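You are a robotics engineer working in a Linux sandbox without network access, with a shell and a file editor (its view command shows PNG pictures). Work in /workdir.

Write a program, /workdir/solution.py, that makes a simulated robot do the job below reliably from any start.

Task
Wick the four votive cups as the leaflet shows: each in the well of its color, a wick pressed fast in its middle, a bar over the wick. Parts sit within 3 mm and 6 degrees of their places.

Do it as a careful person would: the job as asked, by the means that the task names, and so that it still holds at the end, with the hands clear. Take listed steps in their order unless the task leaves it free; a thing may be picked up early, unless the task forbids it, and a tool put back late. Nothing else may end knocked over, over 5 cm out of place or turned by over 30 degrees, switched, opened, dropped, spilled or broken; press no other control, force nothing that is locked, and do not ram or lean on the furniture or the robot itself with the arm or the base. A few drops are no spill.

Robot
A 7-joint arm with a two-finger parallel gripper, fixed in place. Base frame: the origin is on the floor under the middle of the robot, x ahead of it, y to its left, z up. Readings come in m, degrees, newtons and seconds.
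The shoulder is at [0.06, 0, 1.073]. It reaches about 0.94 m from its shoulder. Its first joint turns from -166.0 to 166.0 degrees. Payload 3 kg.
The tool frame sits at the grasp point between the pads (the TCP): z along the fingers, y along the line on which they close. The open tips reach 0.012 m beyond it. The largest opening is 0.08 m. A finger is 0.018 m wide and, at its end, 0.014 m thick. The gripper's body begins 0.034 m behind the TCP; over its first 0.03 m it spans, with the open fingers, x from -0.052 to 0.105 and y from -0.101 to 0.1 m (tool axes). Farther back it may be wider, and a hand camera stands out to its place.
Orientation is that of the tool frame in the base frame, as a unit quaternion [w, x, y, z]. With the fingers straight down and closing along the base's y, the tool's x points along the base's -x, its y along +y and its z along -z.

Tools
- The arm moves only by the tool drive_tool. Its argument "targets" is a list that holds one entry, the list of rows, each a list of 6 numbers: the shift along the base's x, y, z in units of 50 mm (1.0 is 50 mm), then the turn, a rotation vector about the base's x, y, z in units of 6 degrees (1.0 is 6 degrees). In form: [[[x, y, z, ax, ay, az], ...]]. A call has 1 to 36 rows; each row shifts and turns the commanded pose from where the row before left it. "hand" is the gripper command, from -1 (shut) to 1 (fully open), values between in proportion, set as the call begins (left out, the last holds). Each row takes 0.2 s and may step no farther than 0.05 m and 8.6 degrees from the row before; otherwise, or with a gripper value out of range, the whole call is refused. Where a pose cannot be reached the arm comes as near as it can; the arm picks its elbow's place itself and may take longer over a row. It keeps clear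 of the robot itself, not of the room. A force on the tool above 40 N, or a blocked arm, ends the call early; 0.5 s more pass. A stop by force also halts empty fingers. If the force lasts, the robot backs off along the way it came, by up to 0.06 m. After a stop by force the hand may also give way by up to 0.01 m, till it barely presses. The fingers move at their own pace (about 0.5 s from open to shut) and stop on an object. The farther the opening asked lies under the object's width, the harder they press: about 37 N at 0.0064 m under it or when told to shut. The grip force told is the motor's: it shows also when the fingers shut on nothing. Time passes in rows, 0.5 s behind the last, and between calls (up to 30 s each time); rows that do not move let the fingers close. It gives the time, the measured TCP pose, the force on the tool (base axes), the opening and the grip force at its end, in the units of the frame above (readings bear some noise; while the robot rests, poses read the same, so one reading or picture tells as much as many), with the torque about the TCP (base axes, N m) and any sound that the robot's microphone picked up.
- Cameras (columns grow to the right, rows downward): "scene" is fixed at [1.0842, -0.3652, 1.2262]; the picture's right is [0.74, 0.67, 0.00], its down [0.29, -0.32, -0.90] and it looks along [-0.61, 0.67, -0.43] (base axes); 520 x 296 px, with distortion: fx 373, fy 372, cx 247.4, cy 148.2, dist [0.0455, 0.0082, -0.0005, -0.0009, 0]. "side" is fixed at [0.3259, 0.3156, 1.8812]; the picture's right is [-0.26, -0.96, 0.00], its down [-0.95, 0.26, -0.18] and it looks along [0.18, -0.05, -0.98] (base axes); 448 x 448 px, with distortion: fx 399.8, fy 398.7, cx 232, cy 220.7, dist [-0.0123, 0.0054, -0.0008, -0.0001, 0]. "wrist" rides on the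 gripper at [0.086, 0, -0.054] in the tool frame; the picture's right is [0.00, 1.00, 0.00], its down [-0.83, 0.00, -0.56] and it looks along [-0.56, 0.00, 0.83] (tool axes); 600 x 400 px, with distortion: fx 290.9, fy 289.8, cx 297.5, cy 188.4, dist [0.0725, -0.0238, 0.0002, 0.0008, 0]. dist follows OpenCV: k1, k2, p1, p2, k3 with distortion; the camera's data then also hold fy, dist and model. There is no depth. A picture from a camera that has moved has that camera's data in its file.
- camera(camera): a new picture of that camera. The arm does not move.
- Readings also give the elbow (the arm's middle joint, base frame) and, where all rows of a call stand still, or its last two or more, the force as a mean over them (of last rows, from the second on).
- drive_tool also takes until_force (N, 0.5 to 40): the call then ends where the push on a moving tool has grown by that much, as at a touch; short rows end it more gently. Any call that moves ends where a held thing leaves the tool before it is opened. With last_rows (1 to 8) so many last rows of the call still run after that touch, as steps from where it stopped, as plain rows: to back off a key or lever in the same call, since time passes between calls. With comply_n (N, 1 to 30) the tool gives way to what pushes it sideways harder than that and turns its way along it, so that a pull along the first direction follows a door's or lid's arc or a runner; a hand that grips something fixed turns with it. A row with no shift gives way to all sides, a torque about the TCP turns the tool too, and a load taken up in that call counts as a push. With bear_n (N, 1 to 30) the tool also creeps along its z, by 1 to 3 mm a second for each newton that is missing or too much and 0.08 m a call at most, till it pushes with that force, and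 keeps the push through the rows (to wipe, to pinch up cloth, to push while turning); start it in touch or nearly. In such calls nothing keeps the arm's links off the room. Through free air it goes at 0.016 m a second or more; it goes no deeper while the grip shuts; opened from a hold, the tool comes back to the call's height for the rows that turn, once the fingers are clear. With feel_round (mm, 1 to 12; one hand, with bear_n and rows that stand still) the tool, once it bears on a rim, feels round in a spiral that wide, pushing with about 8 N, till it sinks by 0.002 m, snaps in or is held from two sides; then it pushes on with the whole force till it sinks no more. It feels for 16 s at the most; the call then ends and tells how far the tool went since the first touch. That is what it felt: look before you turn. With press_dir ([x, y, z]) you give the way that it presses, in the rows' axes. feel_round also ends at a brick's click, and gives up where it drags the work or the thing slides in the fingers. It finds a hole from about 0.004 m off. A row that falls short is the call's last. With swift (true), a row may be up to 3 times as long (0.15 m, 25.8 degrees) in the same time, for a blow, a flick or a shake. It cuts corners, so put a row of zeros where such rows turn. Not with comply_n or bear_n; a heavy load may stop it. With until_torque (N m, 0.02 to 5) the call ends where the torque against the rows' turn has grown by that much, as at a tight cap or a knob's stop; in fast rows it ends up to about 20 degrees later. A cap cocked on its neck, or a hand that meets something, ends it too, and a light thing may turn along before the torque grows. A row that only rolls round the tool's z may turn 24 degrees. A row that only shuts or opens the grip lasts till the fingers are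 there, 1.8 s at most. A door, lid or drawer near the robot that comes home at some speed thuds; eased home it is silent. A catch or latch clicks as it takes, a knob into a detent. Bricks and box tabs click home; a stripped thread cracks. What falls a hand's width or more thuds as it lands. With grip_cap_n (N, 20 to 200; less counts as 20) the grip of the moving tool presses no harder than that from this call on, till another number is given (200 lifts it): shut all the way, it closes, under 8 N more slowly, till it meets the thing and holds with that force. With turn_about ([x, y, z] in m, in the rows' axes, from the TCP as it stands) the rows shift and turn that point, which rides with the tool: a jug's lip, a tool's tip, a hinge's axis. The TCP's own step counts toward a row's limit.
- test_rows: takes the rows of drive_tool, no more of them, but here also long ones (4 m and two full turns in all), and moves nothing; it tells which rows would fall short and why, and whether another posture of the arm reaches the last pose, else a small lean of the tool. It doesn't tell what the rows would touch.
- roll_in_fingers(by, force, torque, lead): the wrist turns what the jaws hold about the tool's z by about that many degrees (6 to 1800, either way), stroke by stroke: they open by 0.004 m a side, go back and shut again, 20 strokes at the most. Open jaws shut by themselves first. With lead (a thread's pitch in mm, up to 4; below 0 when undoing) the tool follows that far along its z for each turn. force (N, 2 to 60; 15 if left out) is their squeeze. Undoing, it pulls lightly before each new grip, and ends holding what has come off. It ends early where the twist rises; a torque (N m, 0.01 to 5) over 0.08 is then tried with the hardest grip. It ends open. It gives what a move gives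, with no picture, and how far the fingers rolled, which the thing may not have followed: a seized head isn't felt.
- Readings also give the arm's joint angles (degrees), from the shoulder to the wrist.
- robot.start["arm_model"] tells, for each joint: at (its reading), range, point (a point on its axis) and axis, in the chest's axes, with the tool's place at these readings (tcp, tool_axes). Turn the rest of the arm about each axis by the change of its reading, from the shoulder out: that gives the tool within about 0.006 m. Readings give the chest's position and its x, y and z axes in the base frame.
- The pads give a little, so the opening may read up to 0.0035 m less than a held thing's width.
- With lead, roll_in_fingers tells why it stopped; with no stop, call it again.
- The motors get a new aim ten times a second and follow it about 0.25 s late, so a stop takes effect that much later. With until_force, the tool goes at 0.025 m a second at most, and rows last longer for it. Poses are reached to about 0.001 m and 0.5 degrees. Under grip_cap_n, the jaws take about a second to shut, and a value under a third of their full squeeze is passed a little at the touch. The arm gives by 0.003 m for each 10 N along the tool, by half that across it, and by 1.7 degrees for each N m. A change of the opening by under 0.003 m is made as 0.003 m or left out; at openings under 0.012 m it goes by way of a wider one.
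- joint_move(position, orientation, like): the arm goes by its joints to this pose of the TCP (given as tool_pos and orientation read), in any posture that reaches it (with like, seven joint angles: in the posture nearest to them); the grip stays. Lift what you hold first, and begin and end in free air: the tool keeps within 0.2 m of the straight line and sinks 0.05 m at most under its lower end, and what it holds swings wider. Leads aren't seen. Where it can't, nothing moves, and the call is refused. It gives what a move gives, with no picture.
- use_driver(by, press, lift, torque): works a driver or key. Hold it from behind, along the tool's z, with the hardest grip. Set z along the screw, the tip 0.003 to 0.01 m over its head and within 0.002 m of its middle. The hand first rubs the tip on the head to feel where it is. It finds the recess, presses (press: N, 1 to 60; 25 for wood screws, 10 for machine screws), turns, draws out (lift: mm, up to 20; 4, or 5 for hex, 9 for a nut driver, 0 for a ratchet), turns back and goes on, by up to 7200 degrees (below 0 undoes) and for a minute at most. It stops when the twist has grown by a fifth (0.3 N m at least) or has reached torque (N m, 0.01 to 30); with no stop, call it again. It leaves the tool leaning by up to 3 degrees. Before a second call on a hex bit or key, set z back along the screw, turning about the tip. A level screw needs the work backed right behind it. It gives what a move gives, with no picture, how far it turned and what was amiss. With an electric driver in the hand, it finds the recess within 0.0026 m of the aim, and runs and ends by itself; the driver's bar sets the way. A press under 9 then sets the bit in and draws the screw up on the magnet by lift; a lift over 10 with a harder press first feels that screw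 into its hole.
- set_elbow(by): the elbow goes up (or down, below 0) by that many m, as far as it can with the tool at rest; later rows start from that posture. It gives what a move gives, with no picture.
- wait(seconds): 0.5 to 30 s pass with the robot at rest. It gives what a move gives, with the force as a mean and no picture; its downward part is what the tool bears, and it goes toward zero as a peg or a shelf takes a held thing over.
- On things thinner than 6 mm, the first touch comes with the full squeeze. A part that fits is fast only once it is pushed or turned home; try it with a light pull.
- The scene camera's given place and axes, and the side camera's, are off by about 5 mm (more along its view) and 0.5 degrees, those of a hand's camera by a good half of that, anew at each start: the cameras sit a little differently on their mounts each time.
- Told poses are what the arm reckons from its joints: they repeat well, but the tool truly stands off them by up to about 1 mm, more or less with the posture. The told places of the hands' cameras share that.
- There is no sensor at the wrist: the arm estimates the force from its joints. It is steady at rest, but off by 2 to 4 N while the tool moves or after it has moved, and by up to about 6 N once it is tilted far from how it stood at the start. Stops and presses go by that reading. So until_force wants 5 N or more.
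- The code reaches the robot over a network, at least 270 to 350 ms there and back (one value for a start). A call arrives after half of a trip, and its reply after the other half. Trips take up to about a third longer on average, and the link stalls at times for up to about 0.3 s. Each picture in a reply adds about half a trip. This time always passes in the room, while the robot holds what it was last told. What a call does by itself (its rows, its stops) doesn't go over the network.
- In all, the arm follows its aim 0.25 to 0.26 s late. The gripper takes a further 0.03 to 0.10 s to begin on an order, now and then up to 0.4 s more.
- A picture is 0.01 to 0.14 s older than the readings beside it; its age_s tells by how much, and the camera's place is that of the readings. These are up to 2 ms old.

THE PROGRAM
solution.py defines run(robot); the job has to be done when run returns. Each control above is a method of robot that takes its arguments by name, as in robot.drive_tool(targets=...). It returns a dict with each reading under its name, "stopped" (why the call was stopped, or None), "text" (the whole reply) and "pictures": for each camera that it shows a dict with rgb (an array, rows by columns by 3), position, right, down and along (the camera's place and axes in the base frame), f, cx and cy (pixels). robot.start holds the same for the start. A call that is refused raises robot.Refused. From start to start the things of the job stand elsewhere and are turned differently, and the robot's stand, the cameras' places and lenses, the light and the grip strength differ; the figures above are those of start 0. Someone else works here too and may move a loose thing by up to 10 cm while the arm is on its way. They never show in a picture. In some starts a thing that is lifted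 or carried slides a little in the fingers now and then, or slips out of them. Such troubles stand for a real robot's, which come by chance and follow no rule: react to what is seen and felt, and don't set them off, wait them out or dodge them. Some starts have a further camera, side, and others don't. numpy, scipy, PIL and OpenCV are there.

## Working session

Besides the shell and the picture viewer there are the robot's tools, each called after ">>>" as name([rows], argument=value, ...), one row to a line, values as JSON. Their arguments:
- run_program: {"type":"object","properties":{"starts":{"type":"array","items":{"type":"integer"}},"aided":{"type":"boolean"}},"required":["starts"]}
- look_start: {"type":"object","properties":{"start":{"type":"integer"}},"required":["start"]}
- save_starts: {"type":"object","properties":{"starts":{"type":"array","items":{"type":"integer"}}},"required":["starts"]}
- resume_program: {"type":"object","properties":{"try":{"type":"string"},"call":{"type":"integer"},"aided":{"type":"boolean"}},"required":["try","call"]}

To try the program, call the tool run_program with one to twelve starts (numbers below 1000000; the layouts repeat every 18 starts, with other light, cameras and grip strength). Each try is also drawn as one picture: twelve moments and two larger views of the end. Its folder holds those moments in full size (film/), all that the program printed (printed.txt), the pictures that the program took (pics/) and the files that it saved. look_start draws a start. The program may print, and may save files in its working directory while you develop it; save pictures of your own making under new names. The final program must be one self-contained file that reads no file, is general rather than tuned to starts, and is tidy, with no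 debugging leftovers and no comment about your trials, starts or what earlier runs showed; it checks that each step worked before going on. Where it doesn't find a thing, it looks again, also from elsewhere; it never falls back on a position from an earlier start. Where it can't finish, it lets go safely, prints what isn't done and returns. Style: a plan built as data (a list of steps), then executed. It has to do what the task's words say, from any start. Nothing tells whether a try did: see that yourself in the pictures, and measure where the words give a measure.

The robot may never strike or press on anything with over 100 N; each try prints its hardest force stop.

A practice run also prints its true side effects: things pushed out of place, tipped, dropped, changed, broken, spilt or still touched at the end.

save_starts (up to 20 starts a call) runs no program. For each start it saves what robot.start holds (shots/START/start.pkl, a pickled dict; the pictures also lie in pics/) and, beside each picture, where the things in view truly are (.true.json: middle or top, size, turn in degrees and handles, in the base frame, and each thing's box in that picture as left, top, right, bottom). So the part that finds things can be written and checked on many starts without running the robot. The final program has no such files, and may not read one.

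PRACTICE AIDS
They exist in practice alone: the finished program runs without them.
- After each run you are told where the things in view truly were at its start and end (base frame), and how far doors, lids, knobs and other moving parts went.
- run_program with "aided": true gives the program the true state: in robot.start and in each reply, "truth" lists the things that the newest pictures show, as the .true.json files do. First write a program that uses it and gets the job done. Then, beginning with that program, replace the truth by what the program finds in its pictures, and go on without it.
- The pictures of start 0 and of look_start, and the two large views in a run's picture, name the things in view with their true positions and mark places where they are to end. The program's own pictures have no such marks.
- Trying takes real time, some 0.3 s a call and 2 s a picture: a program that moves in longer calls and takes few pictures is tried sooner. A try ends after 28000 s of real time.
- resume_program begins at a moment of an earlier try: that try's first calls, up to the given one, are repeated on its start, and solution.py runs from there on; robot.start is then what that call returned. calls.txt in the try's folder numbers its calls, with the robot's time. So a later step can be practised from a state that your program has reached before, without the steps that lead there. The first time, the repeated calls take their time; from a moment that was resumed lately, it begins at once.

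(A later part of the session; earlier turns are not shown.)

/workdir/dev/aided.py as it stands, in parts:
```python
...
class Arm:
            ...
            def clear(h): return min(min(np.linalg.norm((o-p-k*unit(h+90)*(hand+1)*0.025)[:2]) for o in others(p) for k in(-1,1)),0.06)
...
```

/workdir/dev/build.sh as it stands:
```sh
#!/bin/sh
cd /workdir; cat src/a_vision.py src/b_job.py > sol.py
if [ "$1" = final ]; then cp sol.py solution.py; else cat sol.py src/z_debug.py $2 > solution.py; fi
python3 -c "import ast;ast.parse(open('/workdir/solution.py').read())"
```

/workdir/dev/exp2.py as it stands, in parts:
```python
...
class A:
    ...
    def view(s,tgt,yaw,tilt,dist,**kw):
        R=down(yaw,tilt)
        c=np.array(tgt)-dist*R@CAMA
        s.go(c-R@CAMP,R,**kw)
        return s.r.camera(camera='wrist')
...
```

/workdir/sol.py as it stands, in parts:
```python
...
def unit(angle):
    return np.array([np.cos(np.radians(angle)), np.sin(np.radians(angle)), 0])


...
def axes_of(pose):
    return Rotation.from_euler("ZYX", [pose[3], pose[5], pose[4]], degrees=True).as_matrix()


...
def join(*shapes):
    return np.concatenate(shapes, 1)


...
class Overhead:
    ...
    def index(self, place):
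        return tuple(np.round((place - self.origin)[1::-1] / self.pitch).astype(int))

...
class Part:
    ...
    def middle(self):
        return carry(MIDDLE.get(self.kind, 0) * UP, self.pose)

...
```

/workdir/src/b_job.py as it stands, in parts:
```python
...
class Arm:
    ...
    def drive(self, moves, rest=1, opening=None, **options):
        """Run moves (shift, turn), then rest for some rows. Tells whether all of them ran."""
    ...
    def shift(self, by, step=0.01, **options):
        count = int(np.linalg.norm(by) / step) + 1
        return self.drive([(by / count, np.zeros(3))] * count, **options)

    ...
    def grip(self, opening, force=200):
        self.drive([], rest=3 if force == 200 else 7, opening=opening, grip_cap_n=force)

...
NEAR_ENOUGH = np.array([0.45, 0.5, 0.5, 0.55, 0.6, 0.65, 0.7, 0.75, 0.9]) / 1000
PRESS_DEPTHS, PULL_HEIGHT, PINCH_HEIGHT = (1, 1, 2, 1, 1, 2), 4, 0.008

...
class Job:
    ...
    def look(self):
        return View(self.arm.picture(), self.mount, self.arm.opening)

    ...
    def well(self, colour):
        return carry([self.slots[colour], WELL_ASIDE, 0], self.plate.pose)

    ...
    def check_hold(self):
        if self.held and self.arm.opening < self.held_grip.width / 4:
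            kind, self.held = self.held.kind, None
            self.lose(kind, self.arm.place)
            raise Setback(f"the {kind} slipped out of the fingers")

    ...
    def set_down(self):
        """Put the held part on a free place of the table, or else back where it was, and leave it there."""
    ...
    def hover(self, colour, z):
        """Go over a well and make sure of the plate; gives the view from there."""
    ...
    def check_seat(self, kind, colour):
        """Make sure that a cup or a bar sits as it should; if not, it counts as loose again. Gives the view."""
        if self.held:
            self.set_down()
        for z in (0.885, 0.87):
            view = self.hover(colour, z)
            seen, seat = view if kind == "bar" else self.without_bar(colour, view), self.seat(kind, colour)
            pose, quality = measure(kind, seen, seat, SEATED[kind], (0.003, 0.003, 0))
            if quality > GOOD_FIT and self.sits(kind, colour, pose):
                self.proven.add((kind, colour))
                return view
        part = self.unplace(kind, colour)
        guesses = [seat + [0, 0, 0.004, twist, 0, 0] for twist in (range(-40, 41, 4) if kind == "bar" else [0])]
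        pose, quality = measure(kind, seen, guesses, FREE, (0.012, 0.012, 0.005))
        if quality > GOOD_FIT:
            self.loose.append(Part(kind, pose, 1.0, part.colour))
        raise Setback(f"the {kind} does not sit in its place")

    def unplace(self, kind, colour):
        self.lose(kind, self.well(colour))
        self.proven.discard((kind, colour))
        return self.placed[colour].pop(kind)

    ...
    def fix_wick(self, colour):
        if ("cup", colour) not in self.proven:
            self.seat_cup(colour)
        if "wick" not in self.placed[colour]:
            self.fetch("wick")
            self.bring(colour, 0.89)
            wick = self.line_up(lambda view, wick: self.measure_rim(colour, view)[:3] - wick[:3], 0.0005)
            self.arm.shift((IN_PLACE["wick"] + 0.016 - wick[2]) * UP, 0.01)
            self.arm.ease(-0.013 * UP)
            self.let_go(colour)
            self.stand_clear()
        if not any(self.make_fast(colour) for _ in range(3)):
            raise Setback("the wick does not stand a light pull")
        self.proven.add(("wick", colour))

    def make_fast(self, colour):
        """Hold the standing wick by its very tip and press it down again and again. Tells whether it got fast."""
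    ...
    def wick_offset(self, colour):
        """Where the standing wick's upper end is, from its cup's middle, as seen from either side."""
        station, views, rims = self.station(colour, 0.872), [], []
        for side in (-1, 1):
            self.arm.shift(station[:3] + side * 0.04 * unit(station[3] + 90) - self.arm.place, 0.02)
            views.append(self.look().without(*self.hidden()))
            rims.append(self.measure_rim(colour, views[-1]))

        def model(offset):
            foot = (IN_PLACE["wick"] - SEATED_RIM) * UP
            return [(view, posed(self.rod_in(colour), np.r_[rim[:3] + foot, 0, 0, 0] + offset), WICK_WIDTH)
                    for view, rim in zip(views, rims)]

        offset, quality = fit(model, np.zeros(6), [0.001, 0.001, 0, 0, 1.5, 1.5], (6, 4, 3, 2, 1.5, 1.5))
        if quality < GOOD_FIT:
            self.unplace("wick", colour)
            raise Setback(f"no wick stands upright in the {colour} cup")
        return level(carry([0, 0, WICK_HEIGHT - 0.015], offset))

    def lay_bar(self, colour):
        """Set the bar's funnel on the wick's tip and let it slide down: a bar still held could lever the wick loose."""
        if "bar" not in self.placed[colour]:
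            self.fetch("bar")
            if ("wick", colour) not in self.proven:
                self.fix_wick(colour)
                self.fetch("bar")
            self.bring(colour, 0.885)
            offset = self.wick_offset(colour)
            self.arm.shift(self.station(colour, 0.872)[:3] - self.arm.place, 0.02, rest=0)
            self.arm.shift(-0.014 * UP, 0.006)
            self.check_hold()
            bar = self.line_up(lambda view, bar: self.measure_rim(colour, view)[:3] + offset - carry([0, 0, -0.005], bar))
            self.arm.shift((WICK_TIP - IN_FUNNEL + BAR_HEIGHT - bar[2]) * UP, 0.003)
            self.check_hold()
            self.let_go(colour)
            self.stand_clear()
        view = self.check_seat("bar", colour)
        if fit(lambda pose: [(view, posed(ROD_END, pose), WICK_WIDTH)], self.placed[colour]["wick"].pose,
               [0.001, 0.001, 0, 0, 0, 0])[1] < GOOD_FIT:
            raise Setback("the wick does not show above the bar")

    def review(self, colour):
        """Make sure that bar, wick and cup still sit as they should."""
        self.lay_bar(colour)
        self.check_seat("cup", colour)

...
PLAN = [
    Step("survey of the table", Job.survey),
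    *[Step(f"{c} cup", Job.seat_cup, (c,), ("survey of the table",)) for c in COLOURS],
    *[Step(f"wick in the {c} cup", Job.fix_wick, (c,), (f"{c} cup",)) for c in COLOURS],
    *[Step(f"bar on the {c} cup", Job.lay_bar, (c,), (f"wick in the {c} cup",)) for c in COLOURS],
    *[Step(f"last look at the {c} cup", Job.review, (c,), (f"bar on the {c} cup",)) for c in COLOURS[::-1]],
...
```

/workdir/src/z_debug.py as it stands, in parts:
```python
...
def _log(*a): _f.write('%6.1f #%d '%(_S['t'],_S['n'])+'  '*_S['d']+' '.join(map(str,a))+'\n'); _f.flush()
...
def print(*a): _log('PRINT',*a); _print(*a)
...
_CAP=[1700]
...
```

```bash
cd /workdir && grep -n "PRINT\|STOP\|regroup" runs/056_start212/out.txt | cut -c1-330 | head -30; for s in 218 222 223; do grep -n -B8 "does not show above" runs/056_start$s/out.txt | cut -c1-200; done
```

```text
172: 373.6 #214     STOP stopped in row 8: the force on the tool changed by as much as was asked; the commanded pose now lies on the row's line, as far along as the tool got [] [0.5127, 0.5599, 0.8095] [-0.7, 1.3, 0.3] 0.0016 [62.7, 47.1, -12.5, 91.9, 5.7, 33.6, 33.8]
234: 544.0 #324     STOP None ["out of reach, approached as far as the arm can: row 4 (row 4: the arm would meet the robot's body; short by 0.011 m and 0.0 degrees)"] [0.1397, 0.5043, 0.8735] [0.1, 0.3, 1.0] 0.0018 [146.4, 24.2, -62.9, 141.6, -60.2, 13.1, 118.5]
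235: 550.1 #326     = regroup -> None
236: 555.0 #327     STOP None ["out of reach, approached as far as the arm can: row 17 (row 17: the arm would meet the robot's body; short by 0.01 m and 0.0 degrees)"] [0.1388, 0.5029, 0.8694] [-0.2, -0.4, 0.6] 0.0018 [144.4, 23.7, -60.7, 141.3, -60.6, 13.9, 118.2]
237: 561.0 #329     = regroup -> None
238: 561.0 #329 PRINT wick in the red cup: the arm does not get where it should
242: 566.9 #330     STOP None ["out of reach, approached as far as the arm can: row 18 (row 18: the arm would meet the robot's body; short by 0.011 m and 0.0 degrees)"] [0.1398, 0.5042, 0.8953] [-0.9, 0.8, 0.6] 0.0018 [145.6, 22.3, -56.0, 134.2, -32.4, 39.2, 118.7]
243: 573.4 #332     = regroup -> None
244: 579.0 #333     STOP None ["out of reach, approached as far as the arm can: row 18 (row 18: the arm would meet the robot's body; short by 0.007 m and 0.0 degrees)"] [0.1403, 0.5045, 0.8881] [1.1, 1.2, 1.0] 0.0018 [143.3, 23.0, -53.8, 133.9, -32.5, 38.9, 118.8]
245: 585.5 #335     = regroup -> None
246: 585.5 #335 PRINT wick in the red cup: the arm does not get where it should
312: 711.8 #416 PRINT bar on the white cup: the bar does not sit in its place
443: 965.8 #573     = regroup -> None
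483: 996.6 #593 PRINT All four cups are wicked.
486:1025.3 #604 STOP None ['heard: thud, thud'] [0.5013, -0.0887, 1.0496] [1.3, 0.4, 0.0] 0.08 [5.2, -15.7, -15.9, 138.4, -5.1, 57.2, -85.9]
488:1055.0 #615 STOP None ['heard: thud, thud, thud'] [0.5006, -0.0884, 1.0492] [0.4, 0.3, -0.9] 0.0796 [3.0, -15.8, -13.8, 138.8, -4.5, 56.8, -86.2]
490:1082.6 #625 STOP None ['heard: crash, thud'] [0.5012, -0.0898, 1.0502] [0.9, 0.1, -0.1] 0.0796 [4.1, -15.9, -15.1, 138.7, -4.5, 56.7, -86.8]
492:1109.1 #635 STOP None ['heard: thud'] [0.5014, -0.0889, 1.0502] [0.3, 0.9, -2.2] 0.0796 [3.7, -15.9, -14.6, 138.7, -4.4, 56.5, -86.7]
510-1014.9 #668   m plate q0.91 d [ 0.1  0.1 -0.   0.   0.   0. ] tool [-13.   43.5 124.3] err [ 0.3 -1.2  0.5] tilt 0
511-1014.9 #668   m cup q0.75 d [ 0.6 -0.1 -0.2  0.   0.6  0.5] tool [-0.5 -0.1 81.1] err [ 1.2 -0.9 -0.2] tilt 0
512-1014.9 #668 < check_seat -> 
513-1014.9 #668 > lay_bar white
514-1014.9 #668   > check_seat bar white
515-1017.6 #670     m plate q0.74 d [-0.4 -0.2 -0.   0.   0.   0. ] tool  err [-0.1 -1.4  0.4] tilt 0
516-1017.6 #670     m bar q0.97 d [ 0.3  0.3  0.1  0.4 -0.  -0.1] tool [-0.7 -0.3 71.6] err [ 0.1 -1.   0.1] tilt 0
517-1017.6 #670   < check_seat -> 
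518:1017.6 #670 PRINT last look at the white cup: the wick does not show above the bar
470-1082.7 #651     m plate q0.95 d [-0.   0.1 -0.  -0.   0.   0. ] tool  err [ 1.1 -0.3  0.3] tilt 0
471-1082.7 #651     m bar q0.97 d [0.  0.1 0.6 1.3 0.  0.1] tool [-0.1  0.2 71.6] err [0.9 0.3 0.6] tilt 0
472-1082.7 #651   < check_seat -> 
473-1082.7 #651 > lay_bar red
474-1082.7 #651   > check_seat bar red
475-1085.4 #653     m plate q0.96 d [-0.  -0.2 -0.2  0.   0.   0. ] tool  err [ 1.1 -0.5  0.2] tilt 0
476-1085.4 #653     m bar q0.97 d [0.2 0.1 0.6 1.2 0.  0.4] tool [-0.7  0.  71. ] err [1.  0.1 0.6] tilt 0
477-1085.4 #653   < check_seat -> 
478:1085.4 #653 PRINT last look at the red cup: the wick does not show above the bar
450- 896.2 #540   m plate q0.85 d [-0.1  0.  -0.1  0.   0.   0. ] tool [ 12.6  43.1 124.2] err [0.2 0.7 0.3] tilt 0
451- 896.2 #540   m cup q0.77 d [-0.4  0.2 -0.3  0.   0.4 -0.2] tool [ 0.9  0.5 80.9] err [ 0.5 -0.2 -0.3] tilt 0
452- 896.2 #540 < check_seat -> 
453- 896.2 #540 > lay_bar green
454- 896.2 #540   > check_seat bar green
455- 899.2 #542     m plate q0.85 d [ 0.2 -0.3  0.1 -0.   0.   0. ] tool [ 12.2 -43.3 125.1] err [0.4 0.3 0.5] tilt 0
456- 899.2 #542     m bar q0.94 d [ 0.5 -0.6  0.7  0.  -0.   0. ] tool [ 0.2 -1.1 71.8] err [ 0.1 -0.2  0.7] tilt 0
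457- 899.2 #542   < check_seat -> 
458: 899.2 #542 PRINT last look at the green cup: the wick does not show above the bar
```

```bash
cd /workdir; sed -n 222,262p runs/056_start212/out.txt | cut -c1-260; python3 - <<'EOF'
import glob,json
for d in sorted(glob.glob('runs/056_*')):
    o=[]; 
    for l in open(d+'/out.txt'):
        if '> make_fast' in l: o.append(' '+l.split()[-1][0]+':')
        if 'does not sit' in l: o.append(' |')
        if ' PULL ' in l: r=json.loads(l.split(' PULL ')[1]); o.append(('+' if r['seen'] else '.') if r['seen']==(r['z']>0.7535) else '!' if r['seen'] else '?')
    print(d[-3:],''.join(o))
EOF
```

```text
 513.4 #310     m rim q0.86 d [-0.  -0.4  0.1  0.   0.1 -0. ] tool [-0.5  0.7 37. ] err [-1.4  0.3  0.1] tilt 0
 513.4 #311     PULL {"c": "blue", "depth": 1, "seen": true, "z": 0.756, "wz": 0.762, "tilt": 0, "hand": [-0.12, -0.22], "op": 0.0012, "F": [-0.1, 0.7, 1.2, 2.8, -5.1], "quick": false}
 517.6 #313   < make_fast -> True
 517.6 #313 > fix_wick red
 517.6 #313   > approach <wick  [0.6053 0.6943 0.74   0.    ] l0 p0 s0.84 m0> <g 60+0 t38+0 h(0, 0, 0.067) w0.0024>
 521.7 #315     m wick q0.92 d [ 0.1 -0.3  0.   0.   0.1  0. ] tool  err [-1.2 -0.6  0. ] tilt 0
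 524.4 #317     m wick q0.85 d [-0.4 -0.   0.   0.   0.1  0.2] tool [41.1 -0.5 87.9] err [-1.6 -0.6  0. ] tilt 0
 529.6 #320     m wick q0.86 d [ 1.   1.1 -0.   0.  -0.   0. ] tool [38.7 -0.7 54.5] err [-0.6  0.5 -0. ] tilt 0
 529.6 #320   < approach -> True
 533.3 #322   = pick_up <wick  [0.6064 0.6965 0.74   0.    ] l0 p0 s0.87 m0> <g 60+0 t38+0 h(0, 0, 0.067) w0.0024> -> True
 533.3 #322   > set_down
 533.3 #322     = free_spot -> ([ 0.1398  0.5037  0.807  29.1152 38.    ],<wick  [  0.1398   0.5037   0.74   -30.8848] l0 p0 s0.90 m0>)
 544.0 #324     STOP None ["out of reach, approached as far as the arm can: row 4 (row 4: the arm would meet the robot's body; short by 0.011 m and 0.0 degrees)"] [0.1397, 0.5043, 0.8735] [0.1, 0.3, 1.0] 0.0018 [146.4, 24.2, -62.9, 141.6, -60.2, 13.1, 118.5]
 550.1 #326     = regroup -> None
 555.0 #327     STOP None ["out of reach, approached as far as the arm can: row 17 (row 17: the arm would meet the robot's body; short by 0.01 m and 0.0 degrees)"] [0.1388, 0.5029, 0.8694] [-0.2, -0.4, 0.6] 0.0018 [144.4, 23.7, -60.7, 141.3, -60.6, 13.9, 118.2
 561.0 #329     = regroup -> None
 561.0 #329 PRINT wick in the red cup: the arm does not get where it should
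 561.0 #329 > fix_wick red
 561.0 #329   > set_down
 561.0 #329     = free_spot -> ([ 0.1398  0.5037  0.807  -0.8848 38.    ],<wick  [  0.1398   0.5037   0.74   -60.8848] l0 p0 s0.90 m0>)
 566.9 #330     STOP None ["out of reach, approached as far as the arm can: row 18 (row 18: the arm would meet the robot's body; short by 0.011 m and 0.0 degrees)"] [0.1398, 0.5042, 0.8953] [-0.9, 0.8, 0.6] 0.0018 [145.6, 22.3, -56.0, 134.2, -32.4, 39.2, 118.7
 573.4 #332     = regroup -> None
 579.0 #333     STOP None ["out of reach, approached as far as the arm can: row 18 (row 18: the arm would meet the robot's body; short by 0.007 m and 0.0 degrees)"] [0.1403, 0.5045, 0.8881] [1.1, 1.2, 1.0] 0.0018 [143.3, 23.0, -53.8, 133.9, -32.5, 38.9, 118.8]
 585.5 #335     = regroup -> None
 585.5 #335 PRINT wick in the red cup: the arm does not get where it should
 585.5 #335 > fix_wick red
 585.5 #335   > set_down
 585.5 #335     = free_spot -> ([  0.4418   0.3818   0.807  113.1152  38.    ],<wick  [ 0.4418  0.3818  0.74   53.1152] l0 p0 s0.90 m0>)
 598.7 #339   > approach <wick  [ 0.4418  0.3818  0.74   53.1152] l0 p0 s0.90 m0> <g 345+0 t0+0 h(0, 0, 0.067) w0.0024>
 602.7 #341     m wick q0.97 d [-0.   0.3  0.   0.   0.2  0.1] tool [  0.6   1.2 166.8] err [-1.1 -0.   0. ] tilt 0
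 606.2 #343     m wick q0.90 d [-0.4  0.5  0.   0.   0.1 -0.1] tool [ -0.    0.6 102.5] err [-1.6  0.5  0. ] tilt 0
 611.3 #346     m wick q0.91 d [ 0.1 -0.   0.   0.  -0.1  0. ] tool [-0.5  0.8 66.2] err [-1.5  0.5  0. ] tilt 0
 611.3 #346   < approach -> True
 614.9 #348   = pick_up <wick  [0.4395 0.3825 0.74   0.    ] l0 p0 s0.92 m0> <g 345+0 t0+0 h(0, 0, 0.067) w0.0024> -> True
 619.7 #351   m plate q0.92 d [-0.  -0.   0.1  0.   0.   0. ] tool  err [-1.   0.4  0.1] tilt 0
 619.7 #351   > line_up  0.0005
 619.7 #352     m wick q0.54 d [ 0.7 -0.5  1.   0.  -0.  -0. ] tool [-0.9 -0.2 66.3] err [-1.3 -0.3  0.5] tilt 0
 619.7 #352     m rim q0.82 d [ 0.1 -0.3  0.3  0.  -0.  -0. ] tool [-0.3 -0.3 86.4] err [-0.8  0.6  0.3] tilt 0
 619.7 #352     miss [ 0.5  -0.13] True
 619.7 #352   < line_up -> [ 0.3157  0.3797  0.8245  0.     -0.0319 -0.0275]
 628.8 #356   > make_fast red
212  w:+ g: b:...... b:+ r:+ | w:+
213  w:+ g:+ b:.+ r:.+ | b:
214  w:+ g:+ b:+ r:.+ | r:
215  w:.....+ g:+ b:+ r:+ | r:
216  w:+ g:+ b:+ r:+ | w:+
217  w:+ g:+ b:+ r:+ | w:
218  w:+ g:+ b:...... b:+ r:+ | b:...... b:...... b:+
219  w:+ g:+ b:+ r:+ | w:+
220  w:?+ g:+ b:+ r:+ | w:...... w:...... w:...... w:...... w:.+
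221  w:...... w:...... w:+ g:+ b:...... b:...... b:+ r:...... r:+ | r:+
222  w:+ g:+ b:...... b:...... b:+ r:.+ | g:+
223  w:+ g:+ b:+ r:+ | w:.+
```

```bash
cd /workdir && awk '/does not sit in its place/{f=1} f' runs/056_start220/out.txt | grep -v " m plate" | head -120 | cut -c1-250 | grep "PULL\|make_fast\|PRINT\|miss\|wick_offset" | head -70
```

```text
 528.1 #329 PRINT bar on the white cup: the bar does not sit in its place
 549.0 #339     > make_fast white
 562.0 #345       > wick_offset white
 566.7 #349       < wick_offset -> [-0.0004  0.0003  0.    ]
 578.9 #358       miss [ 0.06 -0.39] False
 580.6 #360       miss [0.52 0.76] False
 582.4 #362       miss [ 0.26 -0.69] False
 582.4 #363       miss [-0.13  0.79] True
 591.0 #369       PULL {"c": "white", "depth": 1, "seen": false, "z": 0.752, "wz": 0.762, "tilt": 0, "hand": [0.08, 0.41], "op": 0.0013, "F": [-0.3, 0.3, 0.8, 2.2, -3.7], "quick": false}
 599.6 #375       PULL {"c": "white", "depth": 1, "seen": false, "z": 0.752, "wz": 0.762, "tilt": 0, "hand": [0.08, 0.41], "op": 0.0013, "F": [0.3, 0.2, 1.3, 2.2, -2.7], "quick": false}
 612.9 #384       PULL {"c": "white", "depth": 2, "seen": false, "z": 0.752, "wz": 0.76, "tilt": 1, "hand": [0.08, 0.41], "op": 0.0013, "F": [0.2, -0.5, 0.9, 0.7, 1.3, 0.8, 2.8, -7.1], "quick": false}
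 620.1 #389       PULL {"c": "white", "depth": 1, "seen": false, "z": 0.752, "wz": 0.761, "tilt": 1, "hand": [0.08, 0.41], "op": 0.0013, "F": [0.1, 0.5, 1.7, -1.4], "quick": false}
 630.3 #396       PULL {"c": "white", "depth": 1, "seen": false, "z": 0.752, "wz": 0.76, "tilt": 1, "hand": [0.08, 0.41], "op": 0.0013, "F": [0.4, 0.8, 0.6, 1.0, 1.9, -4.7], "quick": false}
 641.9 #404       PULL {"c": "white", "depth": 2, "seen": false, "z": 0.752, "wz": 0.759, "tilt": 1, "hand": [0.08, 0.41], "op": 0.0013, "F": [0.9, 0.1, 1.0, 2.1, 1.0, 2.2, -7.9], "quick": false}
 646.3 #406     < make_fast -> False
 646.3 #406     > make_fast white
 648.4 #408       > wick_offset white
 652.8 #412       < wick_offset -> [-0.0004 -0.0008  0.    ]
 665.2 #421       miss [-0.72 -0.77] False
 665.2 #422       miss [-0.41  0.06] True
 675.2 #429       PULL {"c": "white", "depth": 1, "seen": false, "z": 0.752, "wz": 0.761, "tilt": 0, "hand": [0.0, -0.16], "op": 0.0013, "F": [0.1, -0.6, 0.0, 0.5, 1.7, -1.8], "quick": false}
 685.3 #436       PULL {"c": "white", "depth": 1, "seen": false, "z": 0.752, "wz": 0.76, "tilt": 1, "hand": [0.08, -0.08], "op": 0.0013, "F": [-0.2, 0.0, 0.7, 1.1, 2.3, -4.2], "quick": false}
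 692.7 #441       PULL {"c": "white", "depth": 2, "seen": false, "z": 0.752, "wz": 0.762, "tilt": 1, "hand": [-0.08, -0.08], "op": 0.0013, "F": [-0.5, 1.7, 1.8, -4.2], "quick": false}
 704.1 #449       PULL {"c": "white", "depth": 1, "seen": false, "z": 0.752, "wz": 0.76, "tilt": 1, "hand": [0.08, -0.08], "op": 0.0013, "F": [0.7, 0.8, 0.3, 1.2, 1.2, 2.1, -5.6], "quick": false}
 710.0 #453       PULL {"c": "white", "depth": 1, "seen": false, "z": 0.752, "wz": 0.762, "tilt": 1, "hand": [0.08, -0.08], "op": 0.0013, "F": [-0.3, 1.6, -1.3], "quick": false}
 721.8 #461       PULL {"c": "white", "depth": 2, "seen": false, "z": 0.752, "wz": 0.761, "tilt": 1, "hand": [0.0, -0.16], "op": 0.0013, "F": [0.3, -0.9, 0.1, 1.2, 1.4, 2.5, -4.2], "quick": false}
 726.0 #463     < make_fast -> False
 726.0 #463     > make_fast white
 728.0 #465       > wick_offset white
 732.7 #469       < wick_offset -> [-0.0002 -0.0006  0.    ]
 744.7 #478       miss [-0.43  0.56] False
 744.7 #479       miss [-0.37 -0.45] True
 753.3 #485       PULL {"c": "white", "depth": 1, "seen": false, "z": 0.752, "wz": 0.762, "tilt": 1, "hand": [-0.08, -0.08], "op": 0.0013, "F": [0.1, 0.8, -0.6, 2.0, -2.7], "quick": false}
 763.4 #492       PULL {"c": "white", "depth": 1, "seen": false, "z": 0.752, "wz": 0.761, "tilt": 1, "hand": [-0.08, -0.08], "op": 0.0013, "F": [-0.1, -0.1, 0.7, 1.1, 2.3, -5.6], "quick": false}
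 772.2 #498       PULL {"c": "white", "depth": 2, "seen": false, "z": 0.752, "wz": 0.761, "tilt": 1, "hand": [-0.08, -0.08], "op": 0.0013, "F": [1.2, 0.0, 1.6, 2.2, -3.2], "quick": false}
 782.2 #505       PULL {"c": "white", "depth": 1, "seen": false, "z": 0.752, "wz": 0.761, "tilt": 1, "hand": [-0.08, -0.08], "op": 0.0013, "F": [1.4, 0.6, -1.2, 1.0, 2.7, -4.8], "quick": false}
 789.4 #510       PULL {"c": "white", "depth": 1, "seen": false, "z": 0.752, "wz": 0.762, "tilt": 1, "hand": [-0.08, -0.08], "op": 0.0013, "F": [0.4, 0.0, 1.6, -1.9], "quick": false}
 799.7 #517       PULL {"c": "white", "depth": 2, "seen": false, "z": 0.752, "wz": 0.762, "tilt": 1, "hand": [-0.08, -0.08], "op": 0.0013, "F": [0.2, 0.1, 0.9, 1.7, 2.3, -4.7], "quick": false}
 804.1 #519     < make_fast -> False
 804.1 #519 PRINT bar on the white cup: the wick does not stand a light pull
 831.6 #535     > make_fast white
 842.9 #541       > wick_offset white
 847.4 #545       < wick_offset -> [-0.0005 -0.0005  0.    ]
 859.4 #554       miss [-0.42 -0.68] False
 861.2 #556       miss [-0.67  0.31] False
 861.2 #557       miss [0.5  0.13] True
 869.9 #563       PULL {"c": "white", "depth": 1, "seen": false, "z": 0.752, "wz": 0.762, "tilt": 1, "hand": [0.08, 0.41], "op": 0.0013, "F": [0.1, 0.7, 0.7, 1.9, -3.2], "quick": false}
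 881.3 #571       PULL {"c": "white", "depth": 1, "seen": false, "z": 0.752, "wz": 0.76, "tilt": 1, "hand": [0.08, 0.41], "op": 0.0013, "F": [0.8, -0.4, 0.0, 1.2, 1.0, 1.8, -4.5], "quick": false}
 888.8 #576       PULL {"c": "white", "depth": 2, "seen": false, "z": 0.752, "wz": 0.762, "tilt": 1, "hand": [0.08, 0.41], "op": 0.0013, "F": [0.3, 1.5, 1.4, -3.8], "quick": false}
```

```bash
cd /workdir && cat > dev/t41.py <<'EOF'
import glob,json,sys,collections,numpy as np
P=[]
for d in sorted(sum((glob.glob(f'runs/{r}_*') for r in sys.argv[1:]),[])):
    k=0; ses=collections.Counter(); nm=0; miss=None
    for l in open(d+'/out.txt'):
        if '> make_fast' in l: k=0; c=l.split()[-1]; ses[c]+=1; nm=0
        if 'does not sit in its' in l: ses.clear()
        if ' miss ' in l: nm+=1; miss=np.array(l.split('[')[1].split(']')[0].split(),float)
        if '< wick_offset' in l: off=np.array(l.split('[')[1].split(']')[0].split(),float)*1000
        if ' PULL ' in l:
            r=json.loads(l.split(' PULL ')[1]); k+=1; r.update(k=k,ses=ses[c],s=d[-3:],ok=r['z']>0.7535,nm=nm,miss=miss,off=np.hypot(*off[:2])); P.append(r)
def tab(name,key,P=P):
    D=collections.defaultdict(list)
    for r in P: D[key(r)].append(r['ok'])
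    print(name,' | '.join('%s: %d/%d'%(k,sum(v),len(v)) for k,v in sorted(D.items())))
tab('try',lambda r:r['k']); F=[r for r in P if r['k']==1]
tab('session',lambda r:r['ses'],F); tab('tilt',lambda r:r['tilt'],F); tab('tilt later',lambda r:r['tilt'],[r for r in P if r['k']>1])
tab('handx',lambda r:round(r['hand'][0]/0.15),F); tab('handy',lambda r:round(r['hand'][1]/0.15),F); tab('hand',lambda r:round(np.hypot(*r['hand'])/0.15),F)
tab('nmiss',lambda r:r['nm'],F); tab('missx',lambda r:round(r['miss'][0]/0.25),F); tab('missy',lambda r:round(r['miss'][1]/0.25),F); tab('off',lambda r:round(r['off']/0.3),F)
tab('steps',lambda r:len(r['F'])-2,F); tab('Fsum',lambda r:round(sum(r['F'][1:-1])),F); tab('Flast',lambda r:round(r['F'][-2]*2)/2,F); tab('colour',lambda r:r['c'],F); tab('op',lambda r:r['op'],F)
EOF
python3 dev/t41.py 054 056 053 052 051 050
```

```text
Traceback (most recent call last):
  File "/workdir/dev/t41.py", line 5, in <module>
    for l in open(d+'/out.txt'):
             ~~~~^^^^^^^^^^^^^^
FileNotFoundError: [Errno 2] No such file or directory: 'runs/053_start137/out.txt'
```

```bash
cd /workdir && python3 dev/t41.py 054 056; echo; python3 dev/t41.py 054 056 050
```

```text
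try 1: 84/116 | 2: 15/34 | 3: 0/19 | 4: 2/19 | 5: 0/17 | 6: 1/17
session 1: 76/100 | 2: 4/9 | 3: 4/5 | 4: 0/1 | 5: 0/1
tilt 0: 80/100 | 1: 4/15 | 2: 0/1
tilt later 0: 16/41 | 1: 2/60 | 2: 0/5
handx -3: 2/2 | -2: 3/5 | -1: 15/21 | 0: 25/36 | 1: 23/31 | 2: 14/18 | 3: 2/3
handy -2: 5/8 | -1: 22/28 | 0: 25/36 | 1: 21/28 | 2: 11/14 | 3: 0/2
hand 0: 5/7 | 1: 37/51 | 2: 37/50 | 3: 5/8
nmiss 1: 9/19 | 2: 32/40 | 3: 16/21 | 4: 13/16 | 5: 3/4 | 6: 6/8 | 7: 3/4 | 8: 1/2 | 9: 1/2
missx -3: 0/1 | -2: 8/12 | -1: 22/30 | 0: 18/25 | 1: 15/21 | 2: 18/24 | 3: 3/3
missy -3: 2/2 | -2: 10/15 | -1: 12/17 | 0: 28/38 | 1: 24/34 | 2: 8/9 | 3: 0/1
off 0: 3/6 | 1: 19/26 | 2: 31/42 | 3: 26/35 | 4: 4/4 | 5: 1/3
steps 1: 0/1 | 2: 2/6 | 3: 77/100 | 4: 5/8 | 5: 0/1
Fsum 0: 1/1 | 1: 5/7 | 2: 30/41 | 3: 40/52 | 4: 6/10 | 5: 2/5
Flast 1.5: 17/24 | 2.0: 28/42 | 2.5: 26/32 | 3.0: 13/18
colour blue: 22/32 | green: 19/22 | red: 19/27 | white: 24/35
op 0.0009: 3/4 | 0.001: 2/3 | 0.0011: 4/5 | 0.0012: 8/9 | 0.0013: 39/61 | 0.0014: 25/30 | 0.0015: 3/4

try 1: 117/166 | 2: 24/51 | 3: 2/28 | 4: 3/26 | 5: 0/23 | 6: 3/23
session 1: 105/146 | 2: 8/13 | 3: 4/5 | 4: 0/1 | 5: 0/1
tilt 0: 109/141 | 1: 8/22 | 2: 0/3
tilt later 0: 29/68 | 1: 3/78 | 2: 0/5
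handx -3: 2/2 | -2: 5/7 | -1: 17/27 | 0: 42/59 | 1: 31/45 | 2: 18/23 | 3: 2/3
handy -2: 8/11 | -1: 32/43 | 0: 35/51 | 1: 29/40 | 2: 13/19 | 3: 0/2
hand 0: 8/12 | 1: 55/77 | 2: 48/68 | 3: 6/9
nmiss 1: 13/26 | 2: 46/62 | 3: 22/29 | 4: 18/22 | 5: 3/6 | 6: 7/9 | 7: 4/5 | 8: 3/4 | 9: 1/3
missx -3: 0/1 | -2: 9/16 | -1: 29/40 | 0: 28/38 | 1: 28/38 | 2: 20/30 | 3: 3/3
missy -3: 4/4 | -2: 13/18 | -1: 19/32 | 0: 35/48 | 1: 32/45 | 2: 14/17 | 3: 0/2
off 0: 3/7 | 1: 28/40 | 2: 43/60 | 3: 32/41 | 4: 8/12 | 5: 3/6
steps 1: 0/1 | 2: 2/9 | 3: 109/141 | 4: 5/13 | 5: 1/2
Fsum 0: 1/1 | 1: 5/10 | 2: 45/62 | 3: 55/70 | 4: 9/15 | 5: 2/8
Flast 1.5: 22/33 | 2.0: 44/61 | 2.5: 38/52 | 3.0: 13/18 | 3.5: 0/1 | 4.0: 0/1
colour blue: 31/45 | green: 29/36 | red: 27/38 | white: 30/47
op 0.0009: 3/4 | 0.001: 6/9 | 0.0011: 6/8 | 0.0012: 8/10 | 0.0013: 52/80 | 0.0014: 39/51 | 0.0015: 3/4
```

```bash
cd /workdir && cat > dev/edit9.py <<'EOF'
def sub(s,a,b,n=1):
    assert s.count(a)==n,(s.count(a),a); return s.replace(a,b)
j=open('src/b_job.py').read()
j=sub(j,"(1, 1, 2, 1, 1, 2), 4, 0.008","(1, 1, 2), 4, 0.008")
j=sub(j,"self.make_fast(colour) for _ in range(3)","self.make_fast(colour) for _ in range(4)")
j=sub(j,'''            self.unplace("wick", colour)
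''','''            if "bar" in self.placed[colour]:
                self.loose.append(self.unplace("bar", colour))
            else:
                self.unplace("wick", colour)
''')
a=j.index('''        view = self.check_seat("bar", colour)'''); b=j.index("    def review")
j=j[:a]+'''        self.check_seat("bar", colour)
        self.wick_offset(colour)

'''+j[b:]
j=sub(j,'''it counts as loose again. Gives the view."""''','''it counts as loose again."""''')
j=sub(j,'''                self.proven.add((kind, colour))
                return view
''','''                self.proven.add((kind, colour))
                return
''')
j=sub(j,'''        """Where the standing wick's upper end is, from its cup's middle, as seen from either side."""''','''        """Make sure, from either side, that the wick stands; gives where its upper end is from the cup's middle."""''')
open('src/b_job.py','w').write(j)
EOF
python3 dev/edit9.py && cat > dev/drop2.py <<'EOF'


# ---- bench: one part of each kind is let fall over the plate; no pressing
_CAP[0]=1150
_rng=np.random.default_rng(int(_time.time()*1e6)%2**31); _N={'cup':0,'wick':0,'bar':0}; _E={k:_rng.integers(1,5) for k in _N}
def _mf(self,c):
    if self.held: self.set_down()
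    self.hover(c,0.885); self.wick_offset(c); return True
Job.make_fast=_mf
PLAN[:]=[s for s in PLAN if 'last look' not in s.name]
_bring=Job.bring
def _bring2(self,c,z):
    _bring(self,c,z); k=self.held.kind; _N[k]+=1; a=self.arm
    if _N[k]==_E[k]:
        d=_rng.uniform(0,{'cup':0.05,'wick':0.04,'bar':0.04}[k]); way=self.plate.pose[3]+_rng.choice([-90,90])+_rng.uniform(-25,25)
        a.shift(d*unit(way)); a.drive([],rest=3,opening=0.08); a.grip(0); self.look()
        t=min((t for t in _S['truth'] if k in t['name']),key=lambda t:np.linalg.norm(np.subtract(t['centre'],a.place)),default=None)
        _log('DROP',k,c,'d %.0f'%(d*1000),t and (np.round((t['centre']-self.well(c))@axes_of(self.plate.pose)*1000),t['tilt'])); self.check_hold()
Job.bring=_bring2
EOF
sh dev/build.sh x dev/drop2.py
```

```text
(no output)
```

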